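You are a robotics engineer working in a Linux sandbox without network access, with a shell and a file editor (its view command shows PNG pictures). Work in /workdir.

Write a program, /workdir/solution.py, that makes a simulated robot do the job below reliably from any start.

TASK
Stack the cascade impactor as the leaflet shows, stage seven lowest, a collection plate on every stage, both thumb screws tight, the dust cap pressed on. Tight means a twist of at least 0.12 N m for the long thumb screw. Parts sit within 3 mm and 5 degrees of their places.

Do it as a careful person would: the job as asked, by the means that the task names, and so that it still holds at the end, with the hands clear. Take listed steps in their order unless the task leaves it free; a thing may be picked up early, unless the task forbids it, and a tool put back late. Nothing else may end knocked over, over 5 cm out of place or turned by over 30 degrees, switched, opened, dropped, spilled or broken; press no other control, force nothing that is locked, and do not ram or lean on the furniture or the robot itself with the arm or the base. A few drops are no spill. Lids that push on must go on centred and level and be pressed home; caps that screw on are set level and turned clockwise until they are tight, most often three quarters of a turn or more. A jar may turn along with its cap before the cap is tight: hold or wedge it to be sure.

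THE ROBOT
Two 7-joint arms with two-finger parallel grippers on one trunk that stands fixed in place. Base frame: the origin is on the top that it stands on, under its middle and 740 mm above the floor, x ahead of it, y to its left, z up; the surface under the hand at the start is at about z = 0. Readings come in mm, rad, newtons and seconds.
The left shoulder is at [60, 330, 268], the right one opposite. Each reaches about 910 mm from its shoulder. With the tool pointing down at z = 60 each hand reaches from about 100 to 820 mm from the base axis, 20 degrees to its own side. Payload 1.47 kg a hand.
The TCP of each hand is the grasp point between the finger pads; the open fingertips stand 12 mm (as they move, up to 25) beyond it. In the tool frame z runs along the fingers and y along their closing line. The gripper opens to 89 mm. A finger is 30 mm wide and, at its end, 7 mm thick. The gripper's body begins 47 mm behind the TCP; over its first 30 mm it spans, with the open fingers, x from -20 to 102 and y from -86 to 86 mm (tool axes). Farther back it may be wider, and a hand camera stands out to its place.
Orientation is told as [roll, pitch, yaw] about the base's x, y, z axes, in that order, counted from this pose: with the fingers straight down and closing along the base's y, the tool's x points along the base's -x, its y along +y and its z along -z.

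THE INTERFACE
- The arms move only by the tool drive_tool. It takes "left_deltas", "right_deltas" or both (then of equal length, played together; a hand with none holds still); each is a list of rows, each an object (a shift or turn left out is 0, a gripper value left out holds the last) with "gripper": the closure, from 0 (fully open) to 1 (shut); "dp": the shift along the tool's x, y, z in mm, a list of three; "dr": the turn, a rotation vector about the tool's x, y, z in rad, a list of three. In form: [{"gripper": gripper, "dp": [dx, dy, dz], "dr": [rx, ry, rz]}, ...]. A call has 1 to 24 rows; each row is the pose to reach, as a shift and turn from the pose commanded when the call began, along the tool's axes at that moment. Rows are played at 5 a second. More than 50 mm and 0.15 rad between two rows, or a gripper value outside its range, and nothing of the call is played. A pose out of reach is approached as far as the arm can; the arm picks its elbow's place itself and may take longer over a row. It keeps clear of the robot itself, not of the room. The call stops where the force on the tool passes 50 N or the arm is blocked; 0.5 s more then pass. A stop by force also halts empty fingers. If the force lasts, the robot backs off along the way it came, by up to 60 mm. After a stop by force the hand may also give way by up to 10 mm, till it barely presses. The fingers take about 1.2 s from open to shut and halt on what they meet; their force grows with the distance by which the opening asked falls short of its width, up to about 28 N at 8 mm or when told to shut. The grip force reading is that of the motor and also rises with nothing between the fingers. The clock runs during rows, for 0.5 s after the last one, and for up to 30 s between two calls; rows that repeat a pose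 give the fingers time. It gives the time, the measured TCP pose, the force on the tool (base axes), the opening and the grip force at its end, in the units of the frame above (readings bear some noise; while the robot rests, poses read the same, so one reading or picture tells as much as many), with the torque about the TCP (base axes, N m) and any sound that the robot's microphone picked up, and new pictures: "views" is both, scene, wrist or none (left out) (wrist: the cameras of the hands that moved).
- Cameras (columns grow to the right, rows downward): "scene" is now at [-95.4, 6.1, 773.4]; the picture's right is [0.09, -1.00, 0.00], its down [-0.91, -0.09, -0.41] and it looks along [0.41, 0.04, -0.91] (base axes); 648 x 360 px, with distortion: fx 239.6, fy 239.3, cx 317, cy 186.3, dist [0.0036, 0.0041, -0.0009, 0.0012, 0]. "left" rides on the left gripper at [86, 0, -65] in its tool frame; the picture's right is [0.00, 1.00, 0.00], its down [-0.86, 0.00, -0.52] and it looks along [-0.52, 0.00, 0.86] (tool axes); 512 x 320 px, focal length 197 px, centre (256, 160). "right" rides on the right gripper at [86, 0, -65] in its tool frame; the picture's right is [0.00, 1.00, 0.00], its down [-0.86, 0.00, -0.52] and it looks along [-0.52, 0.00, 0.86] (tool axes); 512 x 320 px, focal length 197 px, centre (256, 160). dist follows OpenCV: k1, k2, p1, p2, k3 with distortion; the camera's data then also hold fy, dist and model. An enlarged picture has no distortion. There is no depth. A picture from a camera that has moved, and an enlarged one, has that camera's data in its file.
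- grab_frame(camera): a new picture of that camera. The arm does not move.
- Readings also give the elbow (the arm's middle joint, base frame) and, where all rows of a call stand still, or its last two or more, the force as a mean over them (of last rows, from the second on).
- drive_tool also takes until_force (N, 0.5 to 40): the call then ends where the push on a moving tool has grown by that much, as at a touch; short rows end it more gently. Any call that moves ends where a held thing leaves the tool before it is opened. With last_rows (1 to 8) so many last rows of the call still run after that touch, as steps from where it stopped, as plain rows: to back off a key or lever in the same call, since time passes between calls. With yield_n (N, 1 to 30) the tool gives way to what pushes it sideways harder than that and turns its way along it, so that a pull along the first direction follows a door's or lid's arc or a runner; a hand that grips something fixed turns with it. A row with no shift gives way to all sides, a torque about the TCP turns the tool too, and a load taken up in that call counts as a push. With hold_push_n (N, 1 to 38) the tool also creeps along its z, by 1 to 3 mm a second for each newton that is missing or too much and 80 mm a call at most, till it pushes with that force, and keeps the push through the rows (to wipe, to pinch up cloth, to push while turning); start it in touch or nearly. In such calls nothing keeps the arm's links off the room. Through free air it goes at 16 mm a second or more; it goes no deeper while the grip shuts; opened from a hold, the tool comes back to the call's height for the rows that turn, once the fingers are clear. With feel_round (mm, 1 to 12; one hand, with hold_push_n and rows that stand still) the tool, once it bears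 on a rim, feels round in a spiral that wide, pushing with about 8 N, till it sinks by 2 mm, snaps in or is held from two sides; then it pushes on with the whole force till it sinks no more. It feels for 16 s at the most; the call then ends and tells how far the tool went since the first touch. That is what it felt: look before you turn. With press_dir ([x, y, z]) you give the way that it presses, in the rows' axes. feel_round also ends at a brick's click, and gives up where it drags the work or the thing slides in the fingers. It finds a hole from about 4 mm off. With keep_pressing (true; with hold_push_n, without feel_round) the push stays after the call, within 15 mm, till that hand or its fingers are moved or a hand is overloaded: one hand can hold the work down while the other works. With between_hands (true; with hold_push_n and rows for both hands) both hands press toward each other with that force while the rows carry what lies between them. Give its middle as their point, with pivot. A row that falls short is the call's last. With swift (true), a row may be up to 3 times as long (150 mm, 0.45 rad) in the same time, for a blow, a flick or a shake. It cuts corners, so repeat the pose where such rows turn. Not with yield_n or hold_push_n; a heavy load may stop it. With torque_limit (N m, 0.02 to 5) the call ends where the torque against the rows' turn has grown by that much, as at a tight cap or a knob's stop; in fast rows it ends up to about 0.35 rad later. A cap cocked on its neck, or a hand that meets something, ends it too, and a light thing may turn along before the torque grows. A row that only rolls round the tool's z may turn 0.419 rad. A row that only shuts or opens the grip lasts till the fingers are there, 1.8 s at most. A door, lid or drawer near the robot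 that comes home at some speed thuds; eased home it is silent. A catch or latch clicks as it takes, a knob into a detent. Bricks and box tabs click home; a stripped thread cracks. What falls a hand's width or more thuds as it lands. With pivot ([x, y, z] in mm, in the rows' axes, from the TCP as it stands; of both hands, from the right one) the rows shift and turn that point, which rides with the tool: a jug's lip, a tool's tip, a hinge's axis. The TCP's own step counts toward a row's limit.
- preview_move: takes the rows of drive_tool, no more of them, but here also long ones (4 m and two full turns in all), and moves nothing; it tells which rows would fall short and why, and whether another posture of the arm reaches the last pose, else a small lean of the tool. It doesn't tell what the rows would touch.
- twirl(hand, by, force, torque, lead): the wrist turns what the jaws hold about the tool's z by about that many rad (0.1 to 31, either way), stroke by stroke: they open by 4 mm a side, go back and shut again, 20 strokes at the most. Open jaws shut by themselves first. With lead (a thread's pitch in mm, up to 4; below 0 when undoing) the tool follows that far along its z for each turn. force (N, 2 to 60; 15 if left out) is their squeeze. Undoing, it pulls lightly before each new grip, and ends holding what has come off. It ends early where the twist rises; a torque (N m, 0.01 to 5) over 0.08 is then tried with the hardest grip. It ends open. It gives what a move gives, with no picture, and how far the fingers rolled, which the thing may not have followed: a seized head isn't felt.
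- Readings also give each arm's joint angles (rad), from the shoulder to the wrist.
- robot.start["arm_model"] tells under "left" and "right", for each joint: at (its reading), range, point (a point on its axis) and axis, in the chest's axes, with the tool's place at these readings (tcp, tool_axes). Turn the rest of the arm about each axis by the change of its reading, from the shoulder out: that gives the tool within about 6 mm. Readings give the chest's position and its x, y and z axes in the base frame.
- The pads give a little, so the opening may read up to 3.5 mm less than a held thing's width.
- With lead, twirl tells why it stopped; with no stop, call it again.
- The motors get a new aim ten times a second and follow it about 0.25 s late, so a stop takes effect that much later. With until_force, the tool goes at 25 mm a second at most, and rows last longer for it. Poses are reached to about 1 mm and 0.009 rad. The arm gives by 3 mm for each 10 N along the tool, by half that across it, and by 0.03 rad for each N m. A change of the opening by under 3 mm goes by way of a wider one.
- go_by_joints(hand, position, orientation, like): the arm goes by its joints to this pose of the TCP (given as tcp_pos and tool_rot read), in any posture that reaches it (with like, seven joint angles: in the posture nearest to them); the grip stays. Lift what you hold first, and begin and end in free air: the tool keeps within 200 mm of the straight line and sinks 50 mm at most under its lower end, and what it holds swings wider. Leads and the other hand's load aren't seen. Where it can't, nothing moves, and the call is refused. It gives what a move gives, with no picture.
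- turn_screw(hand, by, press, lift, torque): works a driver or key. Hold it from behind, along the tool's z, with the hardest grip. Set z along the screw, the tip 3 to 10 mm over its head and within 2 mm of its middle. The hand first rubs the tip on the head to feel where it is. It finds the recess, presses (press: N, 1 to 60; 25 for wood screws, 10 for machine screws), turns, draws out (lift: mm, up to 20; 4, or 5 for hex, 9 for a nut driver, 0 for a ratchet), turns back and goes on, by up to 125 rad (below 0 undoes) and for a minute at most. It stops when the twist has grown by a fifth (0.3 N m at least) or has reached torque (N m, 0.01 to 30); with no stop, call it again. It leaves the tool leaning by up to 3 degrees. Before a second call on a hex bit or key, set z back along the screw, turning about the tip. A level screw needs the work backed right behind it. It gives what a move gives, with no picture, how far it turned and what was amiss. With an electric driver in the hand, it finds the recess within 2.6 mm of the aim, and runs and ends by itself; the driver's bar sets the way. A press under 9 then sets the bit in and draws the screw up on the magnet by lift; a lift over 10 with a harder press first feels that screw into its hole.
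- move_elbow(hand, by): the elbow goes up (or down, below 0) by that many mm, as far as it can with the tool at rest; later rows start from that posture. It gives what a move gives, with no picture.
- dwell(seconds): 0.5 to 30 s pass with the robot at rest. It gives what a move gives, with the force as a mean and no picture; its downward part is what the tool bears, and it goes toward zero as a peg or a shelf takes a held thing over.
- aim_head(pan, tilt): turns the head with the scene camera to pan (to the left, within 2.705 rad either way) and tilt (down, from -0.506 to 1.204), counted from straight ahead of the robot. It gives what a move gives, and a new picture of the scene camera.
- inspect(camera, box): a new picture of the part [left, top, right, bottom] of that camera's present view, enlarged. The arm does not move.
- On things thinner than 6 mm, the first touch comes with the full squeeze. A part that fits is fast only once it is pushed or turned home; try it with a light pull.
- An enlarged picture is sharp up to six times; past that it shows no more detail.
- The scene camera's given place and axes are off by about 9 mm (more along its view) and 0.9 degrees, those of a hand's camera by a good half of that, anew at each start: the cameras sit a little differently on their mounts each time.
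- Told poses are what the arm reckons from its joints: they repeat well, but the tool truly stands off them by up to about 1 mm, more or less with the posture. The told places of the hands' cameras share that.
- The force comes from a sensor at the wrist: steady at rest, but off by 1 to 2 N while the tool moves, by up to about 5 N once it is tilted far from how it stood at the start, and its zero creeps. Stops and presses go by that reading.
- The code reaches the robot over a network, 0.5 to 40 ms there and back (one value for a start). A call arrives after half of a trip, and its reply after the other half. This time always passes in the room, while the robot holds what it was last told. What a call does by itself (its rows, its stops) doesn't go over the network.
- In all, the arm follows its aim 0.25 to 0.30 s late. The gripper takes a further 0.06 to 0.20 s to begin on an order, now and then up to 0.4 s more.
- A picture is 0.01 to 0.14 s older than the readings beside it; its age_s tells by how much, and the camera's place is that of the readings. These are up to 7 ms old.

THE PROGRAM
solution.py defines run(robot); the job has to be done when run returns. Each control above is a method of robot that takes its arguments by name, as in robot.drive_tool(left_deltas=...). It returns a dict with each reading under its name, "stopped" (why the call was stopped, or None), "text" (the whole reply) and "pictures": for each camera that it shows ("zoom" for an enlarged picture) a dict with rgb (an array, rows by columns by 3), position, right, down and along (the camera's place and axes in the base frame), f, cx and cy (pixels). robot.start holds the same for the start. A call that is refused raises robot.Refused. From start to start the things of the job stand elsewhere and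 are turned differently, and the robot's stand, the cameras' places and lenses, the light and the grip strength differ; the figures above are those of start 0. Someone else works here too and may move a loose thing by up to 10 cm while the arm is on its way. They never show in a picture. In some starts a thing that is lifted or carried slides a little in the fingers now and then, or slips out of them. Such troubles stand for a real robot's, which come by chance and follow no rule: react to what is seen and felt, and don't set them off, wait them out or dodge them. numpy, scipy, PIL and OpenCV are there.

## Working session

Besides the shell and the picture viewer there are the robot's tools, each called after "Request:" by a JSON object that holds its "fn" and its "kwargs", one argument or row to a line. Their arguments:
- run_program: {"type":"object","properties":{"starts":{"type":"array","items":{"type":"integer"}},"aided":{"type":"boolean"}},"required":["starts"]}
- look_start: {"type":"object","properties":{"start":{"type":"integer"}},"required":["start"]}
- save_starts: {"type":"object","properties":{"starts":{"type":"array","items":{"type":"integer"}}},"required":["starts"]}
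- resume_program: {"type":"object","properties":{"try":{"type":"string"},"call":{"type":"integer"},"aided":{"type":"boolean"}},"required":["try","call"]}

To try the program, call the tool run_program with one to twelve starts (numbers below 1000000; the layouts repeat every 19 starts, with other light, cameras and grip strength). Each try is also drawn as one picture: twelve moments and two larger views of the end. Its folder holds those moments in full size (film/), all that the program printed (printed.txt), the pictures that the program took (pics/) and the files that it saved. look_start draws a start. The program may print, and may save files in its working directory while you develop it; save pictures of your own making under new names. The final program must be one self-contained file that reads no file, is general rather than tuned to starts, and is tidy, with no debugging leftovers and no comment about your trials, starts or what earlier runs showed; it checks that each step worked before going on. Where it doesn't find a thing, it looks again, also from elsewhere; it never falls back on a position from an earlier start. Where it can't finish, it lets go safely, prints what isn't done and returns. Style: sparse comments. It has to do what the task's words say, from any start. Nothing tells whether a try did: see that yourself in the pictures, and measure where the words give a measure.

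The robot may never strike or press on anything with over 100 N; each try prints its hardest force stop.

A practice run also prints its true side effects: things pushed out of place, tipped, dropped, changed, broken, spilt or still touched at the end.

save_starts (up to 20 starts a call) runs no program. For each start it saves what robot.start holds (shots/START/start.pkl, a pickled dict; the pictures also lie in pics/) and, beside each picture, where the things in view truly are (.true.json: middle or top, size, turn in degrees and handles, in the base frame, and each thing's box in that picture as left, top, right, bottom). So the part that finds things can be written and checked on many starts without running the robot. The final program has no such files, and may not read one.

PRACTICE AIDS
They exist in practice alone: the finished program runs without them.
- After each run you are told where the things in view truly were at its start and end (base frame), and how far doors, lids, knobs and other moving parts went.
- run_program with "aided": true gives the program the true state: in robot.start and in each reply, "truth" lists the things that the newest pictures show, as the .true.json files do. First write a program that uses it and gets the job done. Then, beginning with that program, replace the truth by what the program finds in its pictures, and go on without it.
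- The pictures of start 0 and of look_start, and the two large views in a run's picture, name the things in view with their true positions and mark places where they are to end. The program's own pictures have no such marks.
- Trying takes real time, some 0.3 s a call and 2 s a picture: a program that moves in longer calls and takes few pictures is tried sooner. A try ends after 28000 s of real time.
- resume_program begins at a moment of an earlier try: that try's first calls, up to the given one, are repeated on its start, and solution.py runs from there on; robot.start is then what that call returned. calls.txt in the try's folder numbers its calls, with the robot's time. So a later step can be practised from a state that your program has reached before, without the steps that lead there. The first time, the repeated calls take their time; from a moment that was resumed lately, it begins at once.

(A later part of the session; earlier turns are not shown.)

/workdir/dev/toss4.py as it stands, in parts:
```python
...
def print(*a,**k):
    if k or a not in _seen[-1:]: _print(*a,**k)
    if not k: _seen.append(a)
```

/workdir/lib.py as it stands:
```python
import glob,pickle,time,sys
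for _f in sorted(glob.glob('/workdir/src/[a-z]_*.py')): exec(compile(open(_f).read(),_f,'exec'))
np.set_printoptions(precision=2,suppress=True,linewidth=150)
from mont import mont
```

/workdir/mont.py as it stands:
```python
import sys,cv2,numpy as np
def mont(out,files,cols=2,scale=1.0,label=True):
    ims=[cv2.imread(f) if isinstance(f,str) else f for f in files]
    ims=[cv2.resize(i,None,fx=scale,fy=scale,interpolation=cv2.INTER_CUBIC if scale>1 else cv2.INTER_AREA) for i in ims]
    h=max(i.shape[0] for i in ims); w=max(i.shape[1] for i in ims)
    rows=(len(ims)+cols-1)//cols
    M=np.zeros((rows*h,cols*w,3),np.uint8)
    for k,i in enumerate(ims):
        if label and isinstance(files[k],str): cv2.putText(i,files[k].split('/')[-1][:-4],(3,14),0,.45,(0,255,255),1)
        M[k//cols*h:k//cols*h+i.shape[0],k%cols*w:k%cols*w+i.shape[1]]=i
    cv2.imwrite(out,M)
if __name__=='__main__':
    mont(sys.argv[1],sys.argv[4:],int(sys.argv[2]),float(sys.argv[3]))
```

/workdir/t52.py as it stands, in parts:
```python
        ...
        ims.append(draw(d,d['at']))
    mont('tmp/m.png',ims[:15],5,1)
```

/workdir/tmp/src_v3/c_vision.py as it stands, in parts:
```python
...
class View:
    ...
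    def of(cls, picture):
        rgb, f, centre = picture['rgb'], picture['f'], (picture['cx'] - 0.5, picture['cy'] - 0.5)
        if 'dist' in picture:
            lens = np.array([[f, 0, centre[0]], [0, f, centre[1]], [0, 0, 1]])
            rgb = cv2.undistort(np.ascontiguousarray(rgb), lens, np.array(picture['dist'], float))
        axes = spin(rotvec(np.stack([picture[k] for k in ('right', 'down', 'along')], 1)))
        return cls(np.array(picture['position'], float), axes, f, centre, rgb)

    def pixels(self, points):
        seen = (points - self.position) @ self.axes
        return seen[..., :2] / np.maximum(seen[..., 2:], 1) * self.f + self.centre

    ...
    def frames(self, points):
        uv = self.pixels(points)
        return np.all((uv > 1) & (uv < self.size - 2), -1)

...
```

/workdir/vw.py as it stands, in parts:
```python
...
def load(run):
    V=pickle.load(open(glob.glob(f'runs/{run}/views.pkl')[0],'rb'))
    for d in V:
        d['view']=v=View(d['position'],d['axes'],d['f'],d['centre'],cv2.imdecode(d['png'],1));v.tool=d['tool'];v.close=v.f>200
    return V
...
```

Request:
{"fn": "run_program", "kwargs": {
  "starts": [247,248,249,250,251,252,253,254,255,260,261,263]
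}}

```text
start 247: the program ran to its end; ended at 1533 s after 975 calls; force stops 1, the hardest at 50 N; side effects: none; picture: runs/045_start247/film.png
truly, at the start (base frame, mm): impactor base middle [274.0, 152.0, 38.0], turned -141.0 degrees; backup filter middle [224.0, -42.0, 5.0], turned 58.0 degrees; black jet stage middle [424.0, 207.0, 11.0], turned 10.0 degrees; collection plate middle [45.0, 236.0, 5.0], turned 32.0 degrees; purple jet stage middle [387.0, 61.0, 11.0], turned -44.0 degrees; collection plate middle [138.0, -143.0, 5.0], turned 95.0 degrees; blue jet stage middle [429.0, 472.0, 11.0], turned 144.0 degrees; collection plate middle [254.0, 285.0, 5.0], turned 144.0 degrees; green jet stage middle [350.0, -39.0, 11.0], turned -2.0 degrees; collection plate middle [110.0, 0.0, 5.0], turned -145.0 degrees; yellow jet stage middle [675.0, 303.0, 11.0], turned 86.0 degrees; collection plate middle [95.0, 183.0, 5.0], turned -157.0 degrees; orange jet stage middle [597.0, 479.0, 11.0], turned 103.0 degrees; collection plate middle [63.0, -68.0, 5.0], turned -26.0 degrees; red jet stage middle [598.0, 233.0, 11.0], turned -133.0 degrees; collection plate middle [139.0, 75.0, 5.0], turned -140.0 degrees
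truly, at the end (base frame, mm): impactor base middle [274.0, 152.0, 38.0], turned -141.0 degrees; black jet stage middle [273.0, 153.0, 45.0], turned 10.0 degrees; purple jet stage middle [273.0, 153.0, 63.0], turned -30.0 degrees; blue jet stage middle [274.0, 154.0, 81.0], turned 63.0 degrees; green jet stage middle [273.0, 154.0, 99.0], turned 39.0 degrees; yellow jet stage middle [273.0, 154.0, 117.0], turned 41.0 degrees; orange jet stage middle [273.0, 154.0, 135.0], turned 37.0 degrees; collection plate middle [19.0, -40.0, 5.0], turned -32.0 degrees; red jet stage middle [273.0, 154.0, 153.0], turned -168.0 degrees; inlet cone middle [369.0, 315.0, 31.0], turned 174.0 degrees; clamp yoke middle [305.0, 412.0, 6.0], turned -128.0 degrees; long thumb screw middle [-71.0, -129.0, 86.0], turned -125.0 degrees; long thumb screw middle [-15.0, -169.0, 86.0], turned -125.0 degrees; dust cap middle [276.0, -118.0, 8.0], turned -60.0 degrees
blue stage: the blue stage has slipped out
blue stage: the blue stage has slipped out
blue stage: the blue stage has slipped out
plate: the plate is nowhere to be seen
plate: the fallen plate could not be taken up
plate: the fallen plate could not be taken up
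plate: the fallen plate could not be taken up
plate: the fallen plate could not be taken up
plate: the right arm was stopped: stopped (right hand): the force on the tool passed its limit at 50 N (the readings are from after the stop); the commanded pose is now the measured one
Stopped: gave up after six attempts. Not done: plate, cone, yoke, screw, screwing in, screw, screwing in, tightening, tightening, cap, pressing the cap.

start 248: the program ran to its end; ended at 1220 s after 868 calls; force stops 0; side effects: none; picture: runs/045_start248/film.png
truly, at the start (base frame, mm): impactor base middle [196.0, 150.0, 38.0], turned 135.0 degrees; backup filter middle [115.0, 62.0, 5.0], turned -46.0 degrees; black jet stage middle [405.0, 231.0, 11.0], turned 36.0 degrees; collection plate middle [256.0, 263.0, 5.0], turned 74.0 degrees; purple jet stage middle [313.0, 204.0, 11.0], turned -54.0 degrees; collection plate middle [296.0, -104.0, 5.0], turned 46.0 degrees; blue jet stage middle [469.0, 446.0, 11.0], turned 46.0 degrees; collection plate middle [-43.0, 73.0, 5.0], turned 128.0 degrees; green jet stage middle [620.0, 424.0, 11.0], turned -138.0 degrees; collection plate middle [70.0, 120.0, 5.0], turned 13.0 degrees; yellow jet stage middle [327.0, 348.0, 11.0], turned 25.0 degrees; collection plate middle [14.0, -224.0, 5.0], turned -68.0 degrees; orange jet stage middle [465.0, 324.0, 11.0], turned -110.0 degrees; collection plate middle [154.0, -37.0, 5.0], turned -71.0 degrees; red jet stage middle [549.0, 379.0, 11.0], turned 69.0 degrees; collection plate middle [538.0, 187.0, 5.0], turned -4.0 degrees
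truly, at the end (base frame, mm): impactor base middle [196.0, 145.0, 38.0], turned 133.0 degrees; black jet stage middle [199.0, 147.0, 45.0], turned 64.0 degrees; purple jet stage middle [199.0, 147.0, 63.0], turned -26.0 degrees; blue jet stage middle [200.0, 146.0, 81.0], turned -31.0 degrees; green jet stage middle [199.0, 146.0, 99.0], turned 160.0 degrees; yellow jet stage middle [200.0, 146.0, 117.0], turned -37.0 degrees; orange jet stage middle [200.0, 146.0, 135.0], turned -157.0 degrees; red jet stage middle [200.0, 146.0, 153.0], turned 22.0 degrees; inlet cone middle [199.0, 146.0, 191.0], turned 96.0 degrees; clamp yoke middle [199.0, 147.0, 197.0], turned -47.0 degrees; long thumb screw middle [158.0, 191.0, 143.0], turned -88.0 degrees; long thumb screw middle [239.0, 102.0, 143.0], turned 99.0 degrees; dust cap middle [200.0, 146.0, 220.0], turned 120.0 degrees; screw stand middle [-87.0, -83.0, 30.0], turned -19.0 degrees
screw: the screw could not be taken up
The impactor is assembled.

start 249: the program ran to its end; ended at 1187 s after 837 calls; force stops 0; side effects: none; picture: runs/045_start249/film.png
truly, at the start (base frame, mm): impactor base middle [367.0, 368.0, 38.0], turned 48.0 degrees; backup filter middle [224.0, 282.0, 5.0], turned 170.0 degrees; black jet stage middle [570.0, 269.0, 11.0], turned -119.0 degrees; collection plate middle [228.0, 450.0, 5.0], turned 171.0 degrees; purple jet stage middle [341.0, 513.0, 11.0], turned 13.0 degrees; collection plate middle [134.0, 229.0, 5.0], turned -121.0 degrees; blue jet stage middle [378.0, 620.0, 11.0], turned -7.0 degrees; collection plate middle [271.0, 58.0, 5.0], turned -2.0 degrees; green jet stage middle [475.0, 290.0, 11.0], turned -128.0 degrees;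 collection plate middle [488.0, 202.0, 5.0], turned 42.0 degrees; yellow jet stage middle [577.0, 471.0, 11.0], turned -150.0 degrees; collection plate middle [32.0, -127.0, 5.0], turned 3.0 degrees; orange jet stage middle [622.0, 555.0, 11.0], turned -21.0 degrees; collection plate middle [435.0, 115.0, 5.0], turned 177.0 degrees; red jet stage middle [733.0, 387.0, 11.0], turned -37.0 degrees; collection plate middle [113.0, -147.0, 5.0], turned -61.0 degrees
truly, at the end (base frame, mm): impactor base middle [367.0, 367.0, 38.0], turned 48.0 degrees; black jet stage middle [370.0, 365.0, 45.0], turned -133.0 degrees; purple jet stage middle [370.0, 365.0, 63.0], turned 13.0 degrees; blue jet stage middle [370.0, 365.0, 81.0], turned -67.0 degrees; green jet stage middle [370.0, 364.0, 99.0], turned -128.0 degrees; yellow jet stage middle [370.0, 365.0, 117.0], turned -149.0 degrees; orange jet stage middle [370.0, 365.0, 135.0], turned -52.0 degrees; red jet stage middle [370.0, 365.0, 153.0], turned -34.0 degrees; inlet cone middle [370.0, 365.0, 191.0], turned -167.0 degrees; clamp yoke middle [369.0, 366.0, 197.0], turned 48.0 degrees; long thumb screw middle [329.0, 321.0, 143.0], turned -43.0 degrees; long thumb screw middle [409.0, 410.0, 143.0], turned -24.0 degrees; dust cap middle [370.0, 365.0, 219.0], turned -76.0 degrees
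plate: the plate has slipped out
The impactor is assembled.

start 250: the program ran to its end; ended at 1179 s after 830 calls; force stops 0; side effects: none; picture: runs/045_start250/film.png
truly, at the start (base frame, mm): impactor base middle [169.0, 130.0, 38.0], turned -122.0 degrees; backup filter middle [376.0, 50.0, 5.0], turned -76.0 degrees; black jet stage middle [305.0, 385.0, 11.0], turned 84.0 degrees; collection plate middle [254.0, -18.0, 5.0], turned 106.0 degrees; purple jet stage middle [179.0, 424.0, 11.0], turned 111.0 degrees; collection plate middle [240.0, -167.0, 5.0], turned 171.0 degrees; blue jet stage middle [85.0, 472.0, 11.0], turned -91.0 degrees; collection plate middle [353.0, -44.0, 5.0], turned -120.0 degrees; green jet stage middle [365.0, 248.0, 11.0], turned -149.0 degrees; collection plate middle [295.0, 77.0, 5.0], turned 74.0 degrees; yellow jet stage middle [182.0, 298.0, 11.0], turned 130.0 degrees; collection plate middle [117.0, -61.0, 5.0], turned 9.0 degrees; orange jet stage middle [334.0, 514.0, 11.0], turned 100.0 degrees; collection plate middle [230.0, -108.0, 5.0], turned -88.0 degrees; red jet stage middle [279.0, 310.0, 11.0], turned -90.0 degrees; collection plate middle [420.0, -176.0, 5.0], turned 94.0 degrees
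truly, at the end (base frame, mm): impactor base middle [168.0, 130.0, 38.0], turned -122.0 degrees; black jet stage middle [166.0, 131.0, 45.0], turned -35.0 degrees; purple jet stage middle [166.0, 131.0, 63.0], turned 26.0 degrees; blue jet stage middle [166.0, 132.0, 81.0], turned 180.0 degrees; green jet stage middle [166.0, 131.0, 99.0], turned -149.0 degrees; yellow jet stage middle [166.0, 131.0, 117.0], turned 86.0 degrees; orange jet stage middle [166.0, 131.0, 135.0], turned 56.0 degrees; red jet stage middle [165.0, 131.0, 153.0], turned -105.0 degrees; inlet cone middle [165.0, 131.0, 191.0], turned 178.0 degrees; clamp yoke middle [166.0, 131.0, 197.0], turned -122.0 degrees; long thumb screw middle [134.0, 81.0, 143.0], turned -83.0 degrees; long thumb screw middle [198.0, 183.0, 143.0], turned -19.0 degrees; dust cap middle [165.0, 131.0, 220.0], turned 132.0 degrees
orange stage: the orange stage has slipped out
The impactor is assembled.

start 251: the program ran to its end; ended at 1108 s after 806 calls; force stops 0; side effects: none; picture: runs/045_start251/film.png
truly, at the start (base frame, mm): impactor base middle [260.0, 164.0, 38.0], turned -130.0 degrees; backup filter middle [124.0, -14.0, 5.0], turned -28.0 degrees; black jet stage middle [401.0, 248.0, 11.0], turned 133.0 degrees; collection plate middle [195.0, -81.0, 5.0], turned 147.0 degrees; purple jet stage middle [349.0, 413.0, 11.0], turned -138.0 degrees; collection plate middle [233.0, -156.0, 5.0], turned 33.0 degrees; blue jet stage middle [267.0, 349.0, 11.0], turned -28.0 degrees; collection plate middle [285.0, -95.0, 5.0], turned -43.0 degrees; green jet stage middle [204.0, 285.0, 11.0], turned -132.0 degrees; collection plate middle [441.0, 190.0, 5.0], turned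 157.0 degrees; yellow jet stage middle [567.0, 165.0, 11.0], turned -66.0 degrees; collection plate middle [114.0, 237.0, 5.0], turned -11.0 degrees; orange jet stage middle [443.0, 347.0, 11.0], turned 134.0 degrees; collection plate middle [121.0, -121.0, 5.0], turned -43.0 degrees; red jet stage middle [621.0, 386.0, 11.0], turned -5.0 degrees; collection plate middle [35.0, 177.0, 5.0], turned -84.0 degrees
truly, at the end (base frame, mm): impactor base middle [259.0, 164.0, 38.0], turned -130.0 degrees; black jet stage middle [258.0, 165.0, 45.0], turned 88.0 degrees; purple jet stage middle [258.0, 165.0, 63.0], turned 131.0 degrees; blue jet stage middle [258.0, 165.0, 81.0], turned -44.0 degrees; green jet stage middle [259.0, 164.0, 99.0], turned -103.0 degrees; yellow jet stage middle [258.0, 164.0, 117.0], turned 129.0 degrees; orange jet stage middle [258.0, 164.0, 135.0], turned 88.0 degrees; red jet stage middle [258.0, 164.0, 153.0], turned -66.0 degrees; inlet cone middle [258.0, 164.0, 191.0], turned 172.0 degrees; clamp yoke middle [258.0, 165.0, 197.0], turned -130.0 degrees; long thumb screw middle [296.0, 211.0, 143.0], turned -14.0 degrees; long thumb screw middle [218.0, 120.0, 143.0], turned -118.0 degrees; dust cap middle [258.0, 164.0, 219.0], turned 5.0 degrees
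The impactor is assembled.

start 252: the program ran to its end; ended at 1135 s after 823 calls; force stops 0; side effects: none; picture: runs/045_start252/film.png
truly, at the start (base frame, mm): impactor base middle [202.0, -53.0, 38.0], turned -93.0 degrees; backup filter middle [380.0, -108.0, 5.0], turned -163.0 degrees; black jet stage middle [295.0, 215.0, 11.0], turned 28.0 degrees; collection plate middle [94.0, -209.0, 5.0], turned 149.0 degrees; purple jet stage middle [196.0, 253.0, 11.0], turned -74.0 degrees; blue jet stage middle [171.0, 390.0, 11.0], turned 21.0 degrees; collection plate middle [358.0, -351.0, 5.0], turned -127.0 degrees; green jet stage middle [418.0, 103.0, 11.0], turned 90.0 degrees; collection plate middle [212.0, -252.0, 5.0], turned -108.0 degrees; yellow jet stage middle [91.0, 147.0, 11.0], turned -155.0 degrees; collection plate middle [58.0, -122.0, 5.0], turned -96.0 degrees; orange jet stage middle [384.0, 280.0, 11.0], turned 87.0 degrees; collection plate middle [254.0, -394.0, 5.0], turned 167.0 degrees; red jet stage middle [225.0, 100.0, 11.0], turned -80.0 degrees; collection plate middle [190.0, -331.0, 5.0], turned 3.0 degrees; inlet cone middle [503.0, 130.0, 31.0], turned 43.0 degrees
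truly, at the end (base frame, mm): impactor base middle [201.0, -54.0, 38.0], turned -94.0 degrees; black jet stage middle [198.0, -54.0, 45.0], turned 12.0 degrees; purple jet stage middle [198.0, -54.0, 63.0], turned -30.0 degrees; blue jet stage middle [198.0, -54.0, 81.0], turned -85.0 degrees; green jet stage middle [197.0, -54.0, 99.0], turned 45.0 degrees; yellow jet stage middle [197.0, -54.0, 117.0], turned 114.0 degrees; orange jet stage middle [198.0, -54.0, 135.0], turned 26.0 degrees; red jet stage middle [198.0, -54.0, 153.0], turned -51.0 degrees; inlet cone middle [198.0, -54.0, 191.0], turned -123.0 degrees; clamp yoke middle [198.0, -53.0, 197.0], turned 85.0 degrees; long thumb screw middle [203.0, 6.0, 143.0], turned 57.0 degrees; long thumb screw middle [194.0, -113.0, 143.0], turned 50.0 degrees; dust cap middle [198.0, -54.0, 220.0], turned 73.0 degrees; leaflet middle [560.0, -158.0, 133.0], turned -86.0 degrees
The impactor is assembled.

start 253: the program ran to its end; ended at 900 s after 677 calls; force stops 0; side effects: none; picture: runs/045_start253/film.png
truly, at the start (base frame, mm): impactor base middle [338.0, -305.0, 38.0], turned -51.0 degrees; backup filter middle [677.0, -371.0, 5.0], turned -177.0 degrees; black jet stage middle [199.0, -87.0, 11.0], turned -45.0 degrees; collection plate middle [426.0, -72.0, 5.0], turned -39.0 degrees; purple jet stage middle [200.0, -187.0, 11.0], turned 53.0 degrees; collection plate middle [480.0, -391.0, 5.0], turned 148.0 degrees; blue jet stage middle [185.0, 74.0, 11.0], turned -20.0 degrees; collection plate middle [463.0, -470.0, 5.0], turned 116.0 degrees; green jet stage middle [371.0, -124.0, 11.0], turned -153.0 degrees; collection plate middle [250.0, -472.0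, 5.0], turned -98.0 degrees; yellow jet stage middle [0.0, -144.0, 11.0], turned 117.0 degrees; collection plate middle [556.0, -353.0, 5.0], turned -66.0 degrees; orange jet stage middle [106.0, -34.0, 11.0], turned -106.0 degrees; collection plate middle [672.0, -491.0, 5.0], turned 19.0 degrees; red jet stage middle [198.0, -376.0, 11.0], turned -88.0 degrees; collection plate middle [340.0, -514.0, 5.0], turned 172.0 degrees
truly, at the end (base frame, mm): impactor base middle [338.0, -305.0, 38.0], turned -51.0 degrees; blue jet stage middle [336.0, -307.0, 81.0], turned -109.0 degrees; green jet stage middle [336.0, -307.0, 99.0], turned 178.0 degrees; yellow jet stage middle [336.0, -307.0, 117.0], turned 42.0 degrees; orange jet stage middle [336.0, -307.0, 135.0], turned 179.0 degrees; red jet stage middle [336.0, -307.0, 153.0], turned -76.0 degrees; inlet cone middle [302.0, -204.0, 20.0], turned -8.0 degrees; clamp yoke middle [485.0, -215.0, 6.0], turned 90.0 degrees; long thumb screw middle [549.0, -668.0, 86.0], turned -31.0 degrees; long thumb screw middle [584.0, -609.0, 86.0], turned -31.0 degrees; leaflet middle [641.0, -63.0, 133.0], turned -49.0 degrees
filter: the filter has slipped out
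cone: the cone has slipped out
cone: the fallen cone could not be taken up
cone: no hand gets there
cone: no hand gets there
cone: no hand gets there
cone: no hand gets there
Stopped: gave up after six attempts. Not done: cone, yoke, screw, screwing in, screw, screwing in, tightening, tightening, cap, pressing the cap.

start 254: the program ran to its end; ended at 1166 s after 840 calls; force stops 0; side effects: none; picture: runs/045_start254/film.png
truly, at the start (base frame, mm): impactor base middle [313.0, 238.0, 38.0], turned -135.0 degrees; backup filter middle [216.0, 323.0, 5.0], turned -38.0 degrees; black jet stage middle [281.0, 403.0, 11.0], turned -147.0 degrees; collection plate middle [172.0, 132.0, 5.0], turned -57.0 degrees; purple jet stage middle [451.0, 118.0, 11.0], turned -19.0 degrees; collection plate middle [289.0, 56.0, 5.0], turned 121.0 degrees; blue jet stage middle [480.0, 504.0, 11.0], turned -129.0 degrees; collection plate middle [254.0, -37.0, 5.0], turned -158.0 degrees; green jet stage middle [688.0, 463.0, 11.0], turned -39.0 degrees; collection plate middle [57.0, 173.0, 5.0], turned 108.0 degrees; yellow jet stage middle [592.0, 344.0, 11.0], turned -1.0 degrees; collection plate middle [100.0, -158.0, 5.0], turned 57.0 degrees; orange jet stage middle [570.0, 461.0, 11.0], turned 46.0 degrees; collection plate middle [-7.0, 208.0, 5.0], turned -40.0 degrees; red jet stage middle [491.0, 296.0, 11.0], turned -104.0 degrees; collection plate middle [529.0, 188.0, 5.0], turned -37.0 degrees
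truly, at the end (base frame, mm): impactor base middle [313.0, 238.0, 38.0], turned -135.0 degrees; black jet stage middle [311.0, 239.0, 45.0], turned -117.0 degrees; purple jet stage middle [312.0, 239.0, 63.0], turned 43.0 degrees; blue jet stage middle [312.0, 239.0, 81.0], turned -159.0 degrees; green jet stage middle [312.0, 239.0, 99.0], turned -69.0 degrees; yellow jet stage middle [312.0, 239.0, 117.0], turned -35.0 degrees; orange jet stage middle [312.0, 239.0, 135.0], turned 16.0 degrees; red jet stage middle [312.0, 239.0, 153.0], turned -149.0 degrees; inlet cone middle [312.0, 239.0, 191.0], turned 18.0 degrees; clamp yoke middle [311.0, 240.0, 197.0], turned -135.0 degrees; long thumb screw middle [354.0, 282.0, 143.0], turned -74.0 degrees; long thumb screw middle [269.0, 197.0, 143.0], turned -90.0 degrees; dust cap middle [312.0, 239.0, 220.0], turned -133.0 degrees; screw stand middle [153.0, 29.0, 30.0], turned -51.0 degrees
purple stage: the purple stage has slipped out
yellow stage: the yellow stage has slipped out
The impactor is assembled.

start 255: the program ran to its end; ended at 1339 s after 952 calls; force stops 0; side effects: none; picture: runs/045_start255/film.png
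truly, at the start (base frame, mm): impactor base middle [175.0, 354.0, 38.0], turned 89.0 degrees; backup filter middle [178.0, 173.0, 5.0], turned 145.0 degrees; black jet stage middle [362.0, 683.0, 11.0], turned -96.0 degrees; collection plate middle [80.0, -61.0, 5.0], turned -153.0 degrees; purple jet stage middle [247.0, 530.0, 11.0], turned 108.0 degrees; collection plate middle [164.0, -23.0, 5.0], turned -27.0 degrees; collection plate middle [299.0, -126.0, 5.0], turned -120.0 degrees; green jet stage middle [360.0, 183.0, 11.0], turned 178.0 degrees; collection plate middle [77.0, -205.0, 5.0], turned 124.0 degrees; collection plate middle [286.0, 6.0, 5.0], turned -54.0 degrees; orange jet stage middle [221.0, 676.0, 11.0], turned -78.0 degrees; collection plate middle [67.0, 183.0, 5.0], turned -170.0 degrees; red jet stage middle [252.0, 155.0, 11.0], turned 175.0 degrees; collection plate middle [355.0, 55.0, 5.0], turned 25.0 degrees; inlet cone middle [368.0, 543.0, 31.0], turned 23.0 degrees; clamp yoke middle [352.0, 385.0, 6.0], turned 152.0 degrees
truly, at the end (base frame, mm): impactor base middle [206.0, 332.0, 38.0], turned 89.0 degrees; black jet stage middle [208.0, 333.0, 45.0], turned 111.0 degrees; purple jet stage middle [208.0, 333.0, 63.0], turned -42.0 degrees; blue jet stage middle [208.0, 333.0, 81.0], turned 36.0 degrees; green jet stage middle [208.0, 332.0, 99.0], turned 163.0 degrees; yellow jet stage middle [208.0, 332.0, 117.0], turned -150.0 degrees; orange jet stage middle [209.0, 332.0, 135.0], turned -168.0 degrees; red jet stage middle [209.0, 331.0, 153.0], turned -170.0 degrees; inlet cone middle [209.0, 331.0, 191.0], turned 23.0 degrees; clamp yoke middle [208.0, 332.0, 197.0], turned -91.0 degrees; long thumb screw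 middle [210.0, 392.0, 143.0], turned 21.0 degrees; long thumb screw middle [207.0, 272.0, 143.0], turned -70.0 degrees; dust cap middle [209.0, 331.0, 219.0], turned 49.0 degrees
plate: the plate has slipped out
The impactor is assembled.

start 260: the program ran to its end; ended at 1053 s after 775 calls; force stops 0; side effects: none; picture: runs/045_start260/film.png
truly, at the start (base frame, mm): impactor base middle [337.0, -226.0, 38.0], turned -47.0 degrees; backup filter middle [415.0, -42.0, 5.0], turned -138.0 degrees; black jet stage middle [210.0, -39.0, 11.0], turned -37.0 degrees; collection plate middle [250.0, -339.0, 5.0], turned 37.0 degrees; purple jet stage middle [468.0, -102.0, 11.0], turned -97.0 degrees; collection plate middle [468.0, -305.0, 5.0], turned 156.0 degrees; blue jet stage middle [284.0, 24.0, 11.0], turned 9.0 degrees; collection plate middle [656.0, -267.0, 5.0], turned -84.0 degrees; green jet stage middle [256.0, -110.0, 11.0], turned -46.0 degrees; collection plate middle [777.0, -366.0, 5.0], turned -171.0 degrees; yellow jet stage middle [153.0, -245.0, 11.0], turned 172.0 degrees; collection plate middle [574.0, -426.0, 5.0], turned 154.0 degrees; orange jet stage middle [94.0, 112.0, 11.0], turned 35.0 degrees; collection plate middle [502.0, -502.0, 5.0], turned 14.0 degrees; red jet stage middle [99.0, -102.0, 11.0], turned 20.0 degrees; collection plate middle [506.0, -377.0, 5.0], turned -173.0 degrees
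truly, at the end (base frame, mm): impactor base middle [337.0, -225.0, 38.0], turned -47.0 degrees; black jet stage middle [336.0, -227.0, 45.0], turned -146.0 degrees; purple jet stage middle [336.0, -227.0, 63.0], turned -52.0 degrees; blue jet stage middle [336.0, -226.0, 81.0], turned -51.0 degrees; green jet stage middle [336.0, -226.0, 99.0], turned -154.0 degrees; yellow jet stage middle [336.0, -226.0, 117.0], turned 111.0 degrees; orange jet stage middle [336.0, -226.0, 135.0], turned -10.0 degrees; red jet stage middle [336.0, -226.0, 153.0], turned -40.0 degrees; inlet cone middle [336.0, -226.0, 191.0], turned 14.0 degrees; clamp yoke middle [335.0, -226.0, 197.0], turned -47.0 degrees; long thumb screw middle [295.0, -182.0, 143.0], turned 43.0 degrees; long thumb screw middle [376.0, -271.0, 143.0], turned 90.0 degrees; dust cap middle [336.0, -226.0, 219.0], turned -104.0 degrees; leaflet middle [655.0, -19.0, 133.0], turned -36.0 degrees
The impactor is assembled.

start 261: the program ran to its end; ended at 1083 s after 813 calls; force stops 0; side effects: none; picture: runs/045_start261/film.png
truly, at the start (base frame, mm): impactor base middle [284.0, -354.0, 38.0], turned 176.0 degrees; backup filter middle [671.0, -378.0, 5.0], turned -121.0 degrees; black jet stage middle [181.0, -226.0, 11.0], turned 135.0 degrees; collection plate middle [473.0, -505.0, 5.0], turned 123.0 degrees; purple jet stage middle [265.0, -7.0, 11.0], turned -8.0 degrees; collection plate middle [491.0, -395.0, 5.0], turned -102.0 degrees; blue jet stage middle [-96.0, -121.0, 11.0], turned -137.0 degrees; collection plate middle [708.0, -460.0, 5.0], turned -83.0 degrees; green jet stage middle [484.0, -163.0, 11.0], turned 107.0 degrees; collection plate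 middle [559.0, -451.0, 5.0], turned -12.0 degrees; yellow jet stage middle [85.0, -167.0, 11.0], turned 69.0 degrees; collection plate middle [399.0, -702.0, 5.0], turned 60.0 degrees; orange jet stage middle [121.0, -7.0, 11.0], turned -130.0 degrees; collection plate middle [453.0, -599.0, 5.0], turned -9.0 degrees; red jet stage middle [223.0, -112.0, 11.0], turned 27.0 degrees; collection plate middle [615.0, -280.0, 5.0], turned 23.0 degrees
truly, at the end (base frame, mm): impactor base middle [284.0, -354.0, 38.0], turned 176.0 degrees; black jet stage middle [285.0, -351.0, 45.0], turned 149.0 degrees; purple jet stage middle [285.0, -351.0, 63.0], turned -68.0 degrees; blue jet stage middle [285.0, -351.0, 81.0], turned 103.0 degrees; green jet stage middle [285.0, -351.0, 99.0], turned 91.0 degrees; yellow jet stage middle [285.0, -351.0, 117.0], turned 8.0 degrees; orange jet stage middle [286.0, -351.0, 135.0], turned -160.0 degrees; red jet stage middle [285.0, -351.0, 153.0], turned -34.0 degrees; inlet cone middle [285.0, -351.0, 191.0], turned -84.0 degrees; clamp yoke middle [284.0, -351.0, 197.0], turned -4.0 degrees; long thumb screw middle [344.0, -355.0, 143.0], turned -73.0 degrees; long thumb screw middle [224.0, -347.0, 143.0], turned -10.0 degrees; dust cap middle [285.0, -351.0, 219.0], turned 37.0 degrees
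The impactor is assembled.

start 263: the program ran to its end; ended at 1076 s after 787 calls; force stops 0; side effects: none; picture: runs/045_start263/film.png
truly, at the start (base frame, mm): impactor base middle [235.0, 123.0, 38.0], turned -136.0 degrees; backup filter middle [131.0, 185.0, 5.0], turned -85.0 degrees; black jet stage middle [461.0, 334.0, 11.0], turned -150.0 degrees; collection plate middle [257.0, 297.0, 5.0], turned 36.0 degrees; purple jet stage middle [285.0, 23.0, 11.0], turned 97.0 degrees; collection plate middle [181.0, 255.0, 5.0], turned -47.0 degrees; blue jet stage middle [647.0, 397.0, 11.0], turned -3.0 degrees; collection plate middle [295.0, -102.0, 5.0], turned -90.0 degrees; green jet stage middle [395.0, 9.0, 11.0], turned -46.0 degrees; collection plate middle [458.0, 145.0, 5.0], turned 83.0 degrees; yellow jet stage middle [600.0, 482.0, 11.0], turned -12.0 degrees; collection plate middle [91.0, 41.0, 5.0], turned -168.0 degrees; orange jet stage middle [582.0, 279.0, 11.0], turned -76.0 degrees; collection plate middle [375.0, 167.0, 5.0], turned -146.0 degrees; red jet stage middle [368.0, 295.0, 11.0], turned 164.0 degrees; collection plate middle [174.0, -59.0, 5.0], turned -128.0 degrees
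truly, at the end (base frame, mm): impactor base middle [234.0, 123.0, 38.0], turned -136.0 degrees; black jet stage middle [232.0, 125.0, 45.0], turned 105.0 degrees; purple jet stage middle [232.0, 125.0, 63.0], turned 68.0 degrees; blue jet stage middle [232.0, 125.0, 81.0], turned -33.0 degrees; green jet stage middle [232.0, 124.0, 99.0], turned -16.0 degrees; yellow jet stage middle [232.0, 124.0, 117.0], turned -72.0 degrees; orange jet stage middle [232.0, 124.0, 135.0], turned -121.0 degrees; red jet stage middle [232.0, 124.0, 153.0], turned 139.0 degrees; inlet cone middle [232.0, 124.0, 191.0], turned 71.0 degrees; clamp yoke middle [232.0, 125.0, 197.0], turned -136.0 degrees; long thumb screw middle [276.0, 166.0, 143.0], turned 31.0 degrees; long thumb screw middle [190.0, 83.0, 143.0], turned -147.0 degrees; dust cap middle [232.0, 124.0, 219.0], turned -72.0 degrees
red stage: the red stage has slipped out
The impactor is assembled.
```

View /workdir/runs/045_start247/film.png

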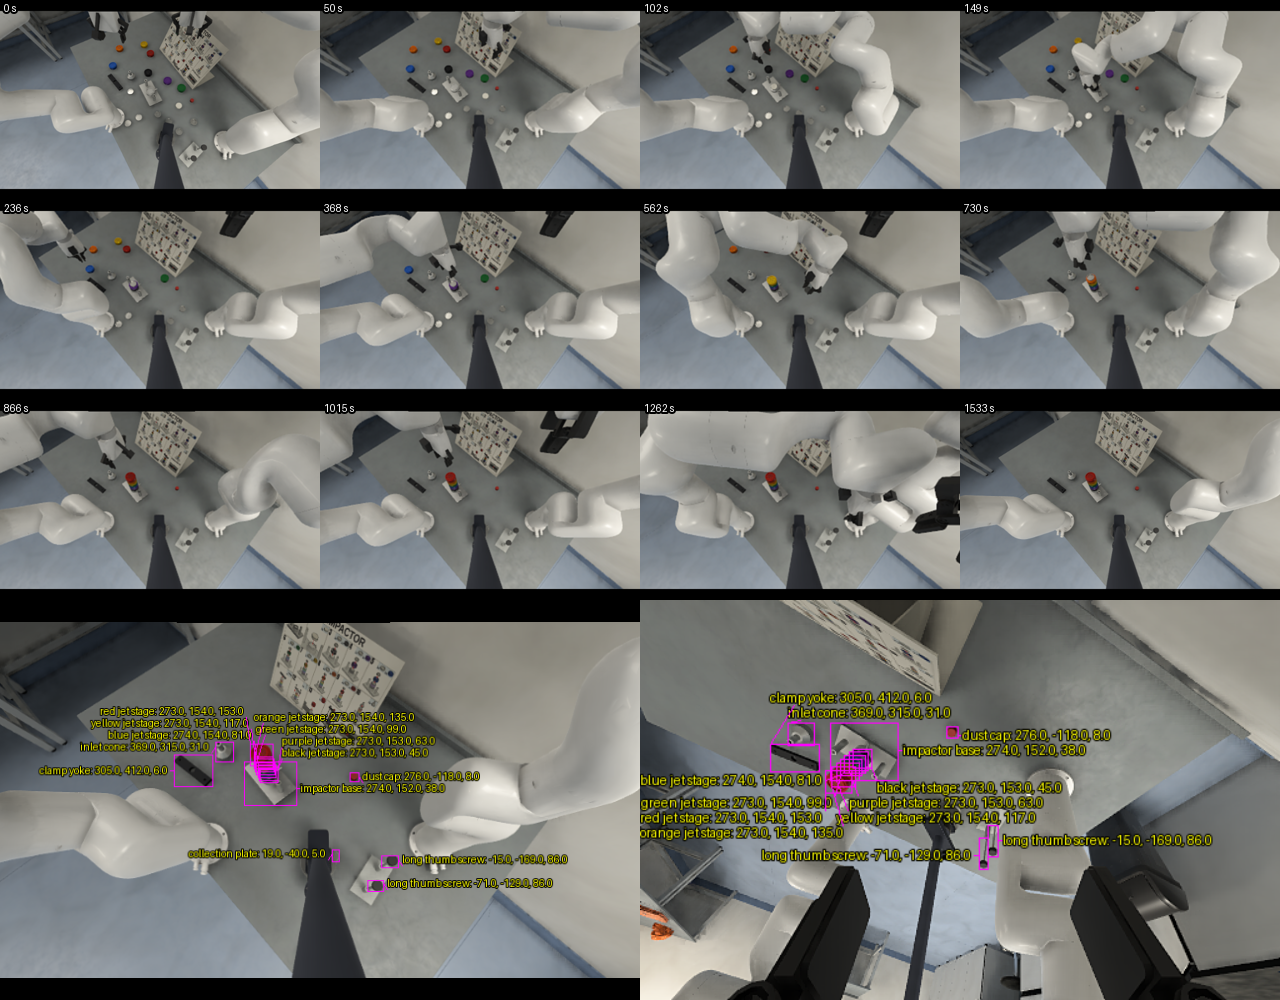

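```bash
cd /workdir; ls runs/045_start247/pics | wc -l; ls runs/045_start247/pics | tail -8; ls runs/045_start253/pics | wc -l;  ls runs/045_start253/pics | tail -8; cat src/g_recovery.py
```

```text
638
988_zoom.json
988_zoom.png
989_zoom.json
989_zoom.png
990_zoom.json
990_zoom.png
998_zoom.json
998_zoom.png
386
722_zoom.json
722_zoom.png
725_zoom.json
725_zoom.png
727_zoom.json
727_zoom.png
729_zoom.json
729_zoom.png


# ---------------------------------------------------------------- parts that have fallen

RIGHTING_LEANS = [-0.5, -0.25, 0.0, 0.25, 0.5, 0.75, 0.9, 1.02]
ON_ITS_SIDE, SCREW_LYING = 1.62, 1.51


def righting_grasps(thing, waist, up):
    """The (tcp, axes, cost, load) of grasps that stand a fallen part up, or else lay it down to be taken anew."""
    kind, hand, tip = thing.kind, fingers_for(thing.kind), fingertip(thing.kind.width)
    goals, least_lean, lying = {0.0: 0.65}, RIGHTING_LEANS[0], ON_ITS_SIDE
    if kind is SCREW:
        goals, least_lean, lying = {0.0: 0.01}, -0.8, SCREW_LYING
    if up[2] < 0.4:
        goals.update({lying: 0.06, -lying: 0.06})
    contacts = grid(np.arange(-8, 9, 2.0), [0], tip - np.arange(-1, 8.0))

    def lowest(lean):
        return (hand[:, :3] @ down(0, lean)[2] - hand[:, 3]).min() - contacts @ down(0, lean)[2]

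    grasps = []
    for yaw, lean, goal in product(bearing(up) + YAWS, RIGHTING_LEANS, goals):
        along, across, upward = up @ turn(2, yaw)
        last_lean = np.clip(lean + wrap(goal - np.arctan2(along, upward)), least_lean, RIGHTING_LEANS[-1])
        axes = down(yaw, lean)
        level = axes @ down(0, last_lean).T
        miss, rest = norm(up @ level - turn(1, goal) @ UP), waist_height(kind, up @ level)
        off_the_table = np.minimum(lowest(lean) + waist[2], lowest(last_lean) + rest) > 2.5
        hold = np.where(off_the_table, tip - contacts[:, 2] - np.abs(contacts[:, 0]) / 4, -np.inf)
        if miss < goals[goal] and abs(across) < 0.45 and off_the_table.any() and (kind is not SCREW or last_lean < 0.3):
            tcp = waist - axes @ contacts[hold.argmax()]
            cost = abs(lean) + 1.5 * abs(last_lean) + 2 * miss + 3 * abs(goal) + 6 * abs(across) - hold.max() / 8
            grasps.append((tcp, axes, cost, Load(thing, (tcp, axes), waist - rest * level[:, 2], level, up @ level)))
    return grasps


class Recovery(Handling):
    def in_the_open(self, view, points):
        """Which points of the table a view shows with nothing known on them or before them."""
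        clear = self.in_sight(view, points, self.screens() + [0, 0, 0, 3])
        for height in np.arange(0, 160, 12):
            ray = points + (view.position - points) * height / view.position[2]
            clear &= block_distance(ray, self.blocks()) > 8 + height / 10
        return clear

    def look_round(self, at):
        """Looks at a place from three sides; gives the (support, waist, axis) of the fallen part there, or None."""
        kind, arms, yaws, views = self.fallen.kind, self.arms, YAWS, []
        with suppress(Blocked):
            while len(views) < 3:
                poses = [(at + z * UP + 15 * heading(yaw), down(yaw), z / 100) for yaw in yaws for z in (150, 240)]
                way = self.reach(partial(self.plan, arms, poses, hand_spheres(FULL_OPENING), 0), FULL_OPENING)
                views.append(way.arm.close_up(at, min(kind.size + 20, 60)))
                arms, yaws = [way.arm], yaws[np.abs(wrap(yaws - yaw_of(way.axes))) > 1.4]
        if len(views) < 2:
            return None
        others = [t.at + t.kind.waist * UP for t in self.things + self.stack if t.kind.width == kind.width]
        others += [base.at + z * UP for base in self.named('base') for z in range(15, 70, 10)]
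        score, waist, up = tumbled(views, kind, at, np.reshape(others, (-1, 3)))
        DEBUG('round', at, len(views), [round(score, 2)], waist, up, [has_colour(view, waist, self.fallen) for view in views])
        if score < 0.18 or not any(has_colour(view, waist, self.fallen) for view in views):
            return None
        if abs(up[2]) > 0.97 and waist[2] < waist_height(kind, np.sign(up[2]) * UP) + 2.5:
            up = UP * (np.sign(up[2]) if kind is not CAP else -1 if hollow(views, waist) else 1)
            waist[2] = waist_height(kind, up)
        return score, waist, up

    def search(self):
        """Looks about for the fallen part and gives its pose, unless it stands ready to be taken."""
        thing, tried, poses = self.fallen, [], []
        on_the_base = [base.at + end * heading(base.yaw) + 25 * UP for base in self.named('base') for end in (50, -50)]
        self.unseen = np.maximum(self.unseen, np.exp(-apart(self.cells, self.fell_at) / 300))
        self.doubt(self.fell_at)
        for other_places in ([], on_the_base, [], []):
            view = not poses and self.look_elsewhere()
            if not view or len(self.named(thing.name)) >= self.lacking(thing.name):
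                break
            for at in [*strays(view, thing, self.fell_at, partial(self.in_the_open, view)), *other_places]:
                if all(apart(at, place) > 30 for place in tried) and all(pose[0] < 0.26 for pose in poses):
                    poses += filter(None, [self.look_round(at)])
                    tried.append(at)
        return max(poses, key=lambda pose: pose[0], default=None)

    def plan_righting(self, grasps):
        kind = self.fallen.kind
        return self.plan(self.arms, [grasp[:3] for grasp in grasps], fingers_for(kind), max(HOVER, kind.size + 35))

    def take_fallen(self, waist, up):
        """Lifts the fallen part, and gives the arm that holds it."""
        kind, grasps = self.fallen.kind, righting_grasps(self.fallen, waist, up)
        way = self.reach(partial(self.plan_righting, grasps), kind.width + FINGER_GAP)
        arm, height = way.arm, way.arm.aim[0][2]
        DEBUG('righting', way.arm.hand, way.cost, len(grasps), np.arcsin(way.axes[2, 0]), next(load for tcp, _, _, load in grasps if tcp is way.tcp).lean, way.postures[0])
        if not self.grasp(arm, Thing(kind, waist), way.axes, way.tcp):
            self.failed_ways.append(way)
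            raise Trouble(f'the fallen {self.fallen.name} could not be taken up')
        arm.load = next(load for tcp, _, _, load in grasps if tcp is way.tcp)
        arm.shift((height - way.tcp[2]) * UP, step=12)
        return arm

    def lay_out(self, arm):
        """Lays the held screw so that a hand gets at its knob end-on, and gives the knob's place."""
        for spot, yaw in product(self.free_spots(YOKE, [arm]), YAWS):
            axis = turn(2, yaw) @ arm.load.up
            knob = spot + 70 * axis * [1, 1, 0]
            if self.room(YOKE, spot, np.array([yaw])) > 6:
                onward = self.plan_righting(righting_grasps(self.fallen, knob + SCREW.width / 2 * UP, axis))
                way = onward and onward.cost < 3.3 and self.plan_release([arm], arm.load, knob, [yaw])
                if way and self.approach(way):
                    DEBUG('lay out', knob, axis, onward.cost, way.cost)
                    self.lower(arm, knob, yaw, 10)
                    self.let_go(arm)
                    return knob
        raise Blocked('no room to lay the screw out')

    def put_fallen_down(self, arm):
        if self.fallen.kind is SCREW:
            self.fell_at = self.lay_out(arm)
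        else:
            self.set_aside(arm, {})
            self.fell_at = self.things.pop().at

    def recover(self):
        """Finds the part that has fallen, and stands it up where it has toppled; a screw stays in the hand."""
        thing, pose = self.fallen, self.search()
        for _ in range(6):
            if not pose:
                return
            _, self.fell_at, up = pose
            if up[2] == 1:
                return self.things.append(Thing(thing.kind, self.fell_at * [1, 1, 0], colour=thing.colour))
            if thing.kind is SCREW and not self.plan_righting(righting_grasps(thing, self.fell_at, up)):
                self.fell_at += self.pull_clear(Thing(ROD, (self.fell_at - 85 * up) * [1, 1, 0], bearing(up)))
            else:
                arm = self.take_fallen(self.fell_at, up)
                if thing.kind is SCREW and arm.load.up[2] > 0.9:
                    return
                self.put_fallen_down(arm)
            pose = self.look_round(self.fell_at + 12 * UP) or self.search()
        raise Trouble(f'the {thing.name} does not stay upright')
```

```bash
cd /workdir; cat runs/045_start247/pics/988_zoom.json; cat > pv.py <<'E'
from lib import *
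import json,os
def pics(run):
    out=[]
    for f in sorted(glob.glob(f'runs/{run}/pics/*.json'),key=lambda f:int(os.path.basename(f).split('_')[0])):
        if 'true' in f: continue
        j=json.load(open(f));j=j.get('camera',j) if isinstance(j.get('camera'),dict) else j
        out.append((os.path.basename(f)[:-5],j,f[:-5]+'.png'))
    return out
def view(j,png):
    return View.of({**j,'rgb':cv2.imread(png)[...,::-1]})
E
```

```text
{"position": [-181.8, 227.8, 394.2], "right": [0.6875, 0.7261, 0.0004], "down": [0.6207, -0.588, 0.5187], "along": [0.3769, -0.3563, -0.855], "f": 371.1, "cx": 481.9, "cy": 18.8, "age_s": 0.019}
```

```bash
cd /workdir; cat > t55.py <<'E'
from pv import *
P=pics(sys.argv[1]);at=np.array(eval(sys.argv[2]),float);R=float(sys.argv[3]);lo,hi=map(int,sys.argv[4:6]);N=int(sys.argv[6]) if len(sys.argv)>6 else 24
ims=[]
for n,j,png in P:
    if not lo<=int(n.split('_')[0])<=hi or 'position' not in j: continue
    v=view(j,png)
    if not v.frames(at): continue
    s=v.f/((at-v.position)@v.axes[:,2])
    if s<.5: continue
    c=v.pixels(at);k=125/(R*s)
    im=cv2.warpAffine(np.clip(v.rgb*1.4,0,255)[...,::-1].astype(np.uint8),np.array([[k,0,125-k*c[0]],[0,k,125-k*c[1]]]),(250,250),flags=cv2.INTER_CUBIC)
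    cv2.putText(im,n,(3,18),0,.6,(0,255,255),1);ims.append(im)
print(len(ims))
ims=[ims[i] for i in np.unique(np.linspace(0,len(ims)-1,N).astype(int))]
mont('tmp/m.png',ims,6,1)
E
OMP_NUM_THREADS=1 python3 t55.py 045_start247 40,-55,5 90 0 1000
```

```text
57
```

View /workdir/tmp/m.png

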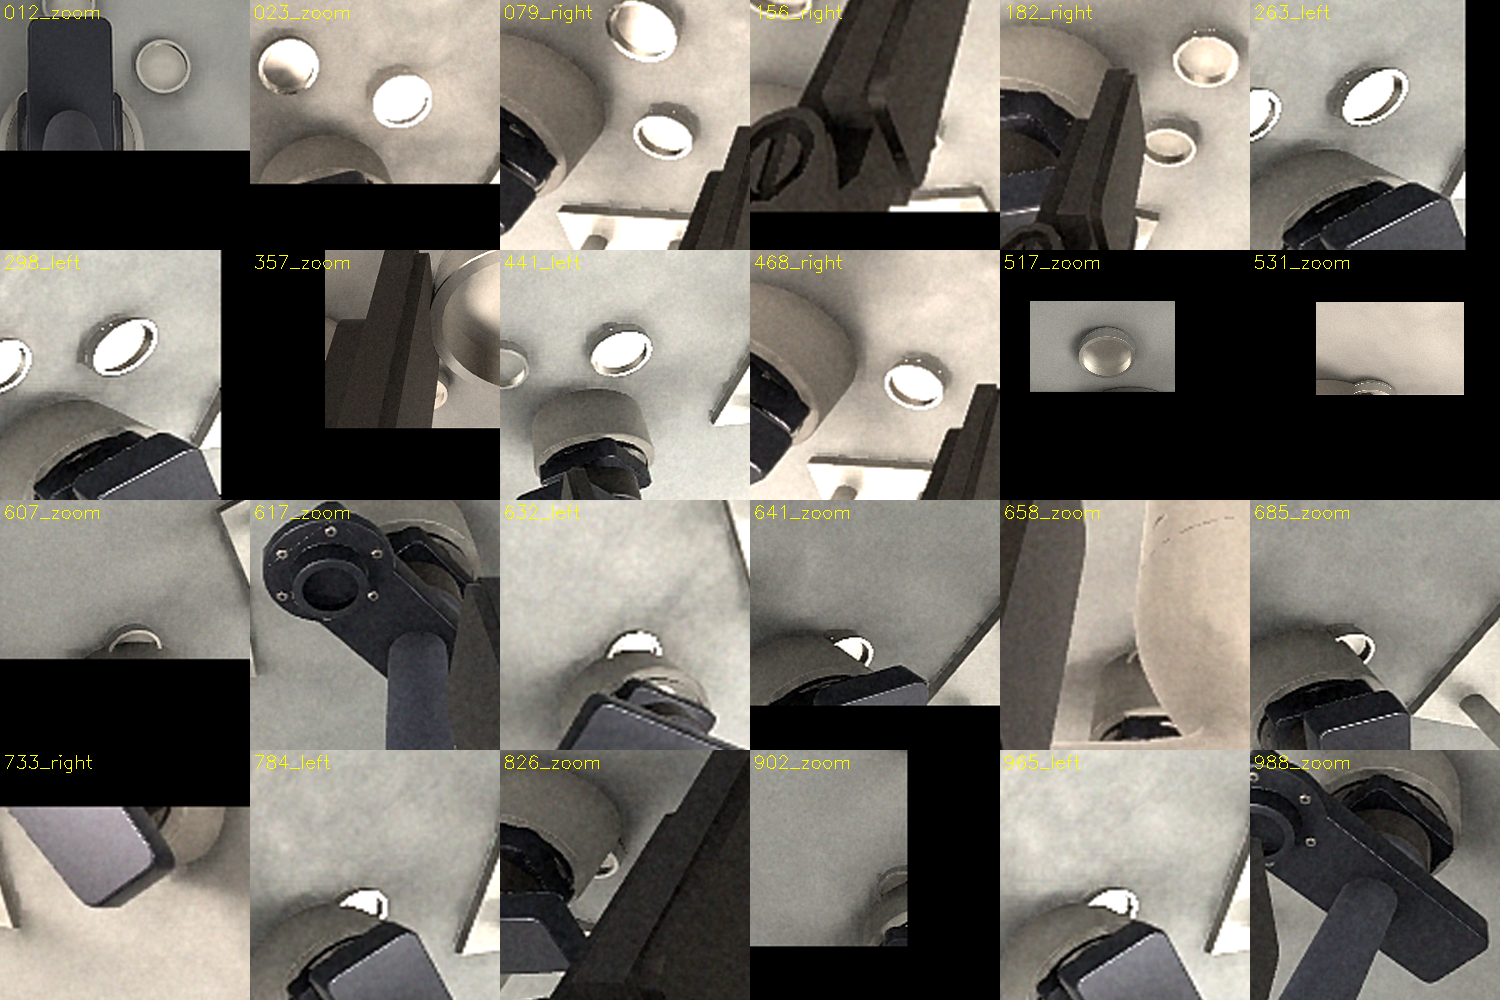

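```bash
cd /workdir; sed -n 492,530p runs/045_start247/calls.txt | tr '\n' ';'; echo; OMP_NUM_THREADS=1 python3 - <<'E'
from pv import *
ims=[]
for n,j,png in pics('045_start247'):
    if 512<=int(n.split('_')[0])<=540:
        print(n,j['position'],j['along'],j['f'])
        im=np.clip(cv2.imread(png)*1.3,0,255).astype(np.uint8);cv2.putText(im,n,(3,18),0,.6,(0,255,255),1);ims.append(im)
mont('tmp/m.png',ims[:9],3,1)
E
```

```text
492 676.8 s drive_tool;493 679.4 s drive_tool;494 681.0 s drive_tool;495 683.8 s drive_tool;496 685.3 s go_by_joints;497 689.1 s go_by_joints;498 689.1 s preview_move;499 689.2 s grab_frame;500 689.6 s inspect;501 690.4 s drive_tool;502 692.2 s drive_tool;503 693.9 s drive_tool;504 696.3 s drive_tool;505 697.7 s drive_tool;506 699.8 s drive_tool;507 701.8 s go_by_joints;508 701.8 s preview_move;509 701.8 s grab_frame;510 703.1 s inspect;511 703.1 s preview_move;512 703.9 s drive_tool;513 705.3 s drive_tool;514 707.9 s drive_tool;515 709.4 s drive_tool;516 712.0 s drive_tool;517 715.3 s go_by_joints;518 717.2 s go_by_joints;519 717.2 s preview_move;520 717.3 s inspect;521 717.4 s inspect;522 718.2 s drive_tool;523 720.0 s drive_tool;524 721.7 s drive_tool;525 724.7 s drive_tool;526 726.0 s drive_tool;527 728.2 s drive_tool;528 728.2 s inspect;529 730.0 s drive_tool;530 731.9 s go_by_joints;
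512_zoom [331.9, 92.9, 330.1] [-0.3636, 0.3625, -0.8582] 814.1
516_left [140.3, -202.1, 171.2] [-0.4027, 0.7023, -0.587] 197.2
517_zoom [141.6, -202.0, 172.0] [-0.4033, 0.7002, -0.5891] 1187.7
530_right [211.9, -108.3, 172.3] [-0.7796, 0.2099, -0.5901] 197.2
531_zoom [212.1, -108.3, 172.3] [-0.7794, 0.2098, -0.5905] 1168.4
536_right [4.6, 85.7, 172.7] [0.2124, 0.7787, -0.5904] 197.2
537_zoom [4.4, 85.8, 172.8] [0.2122, 0.779, -0.59] 1187.7
```

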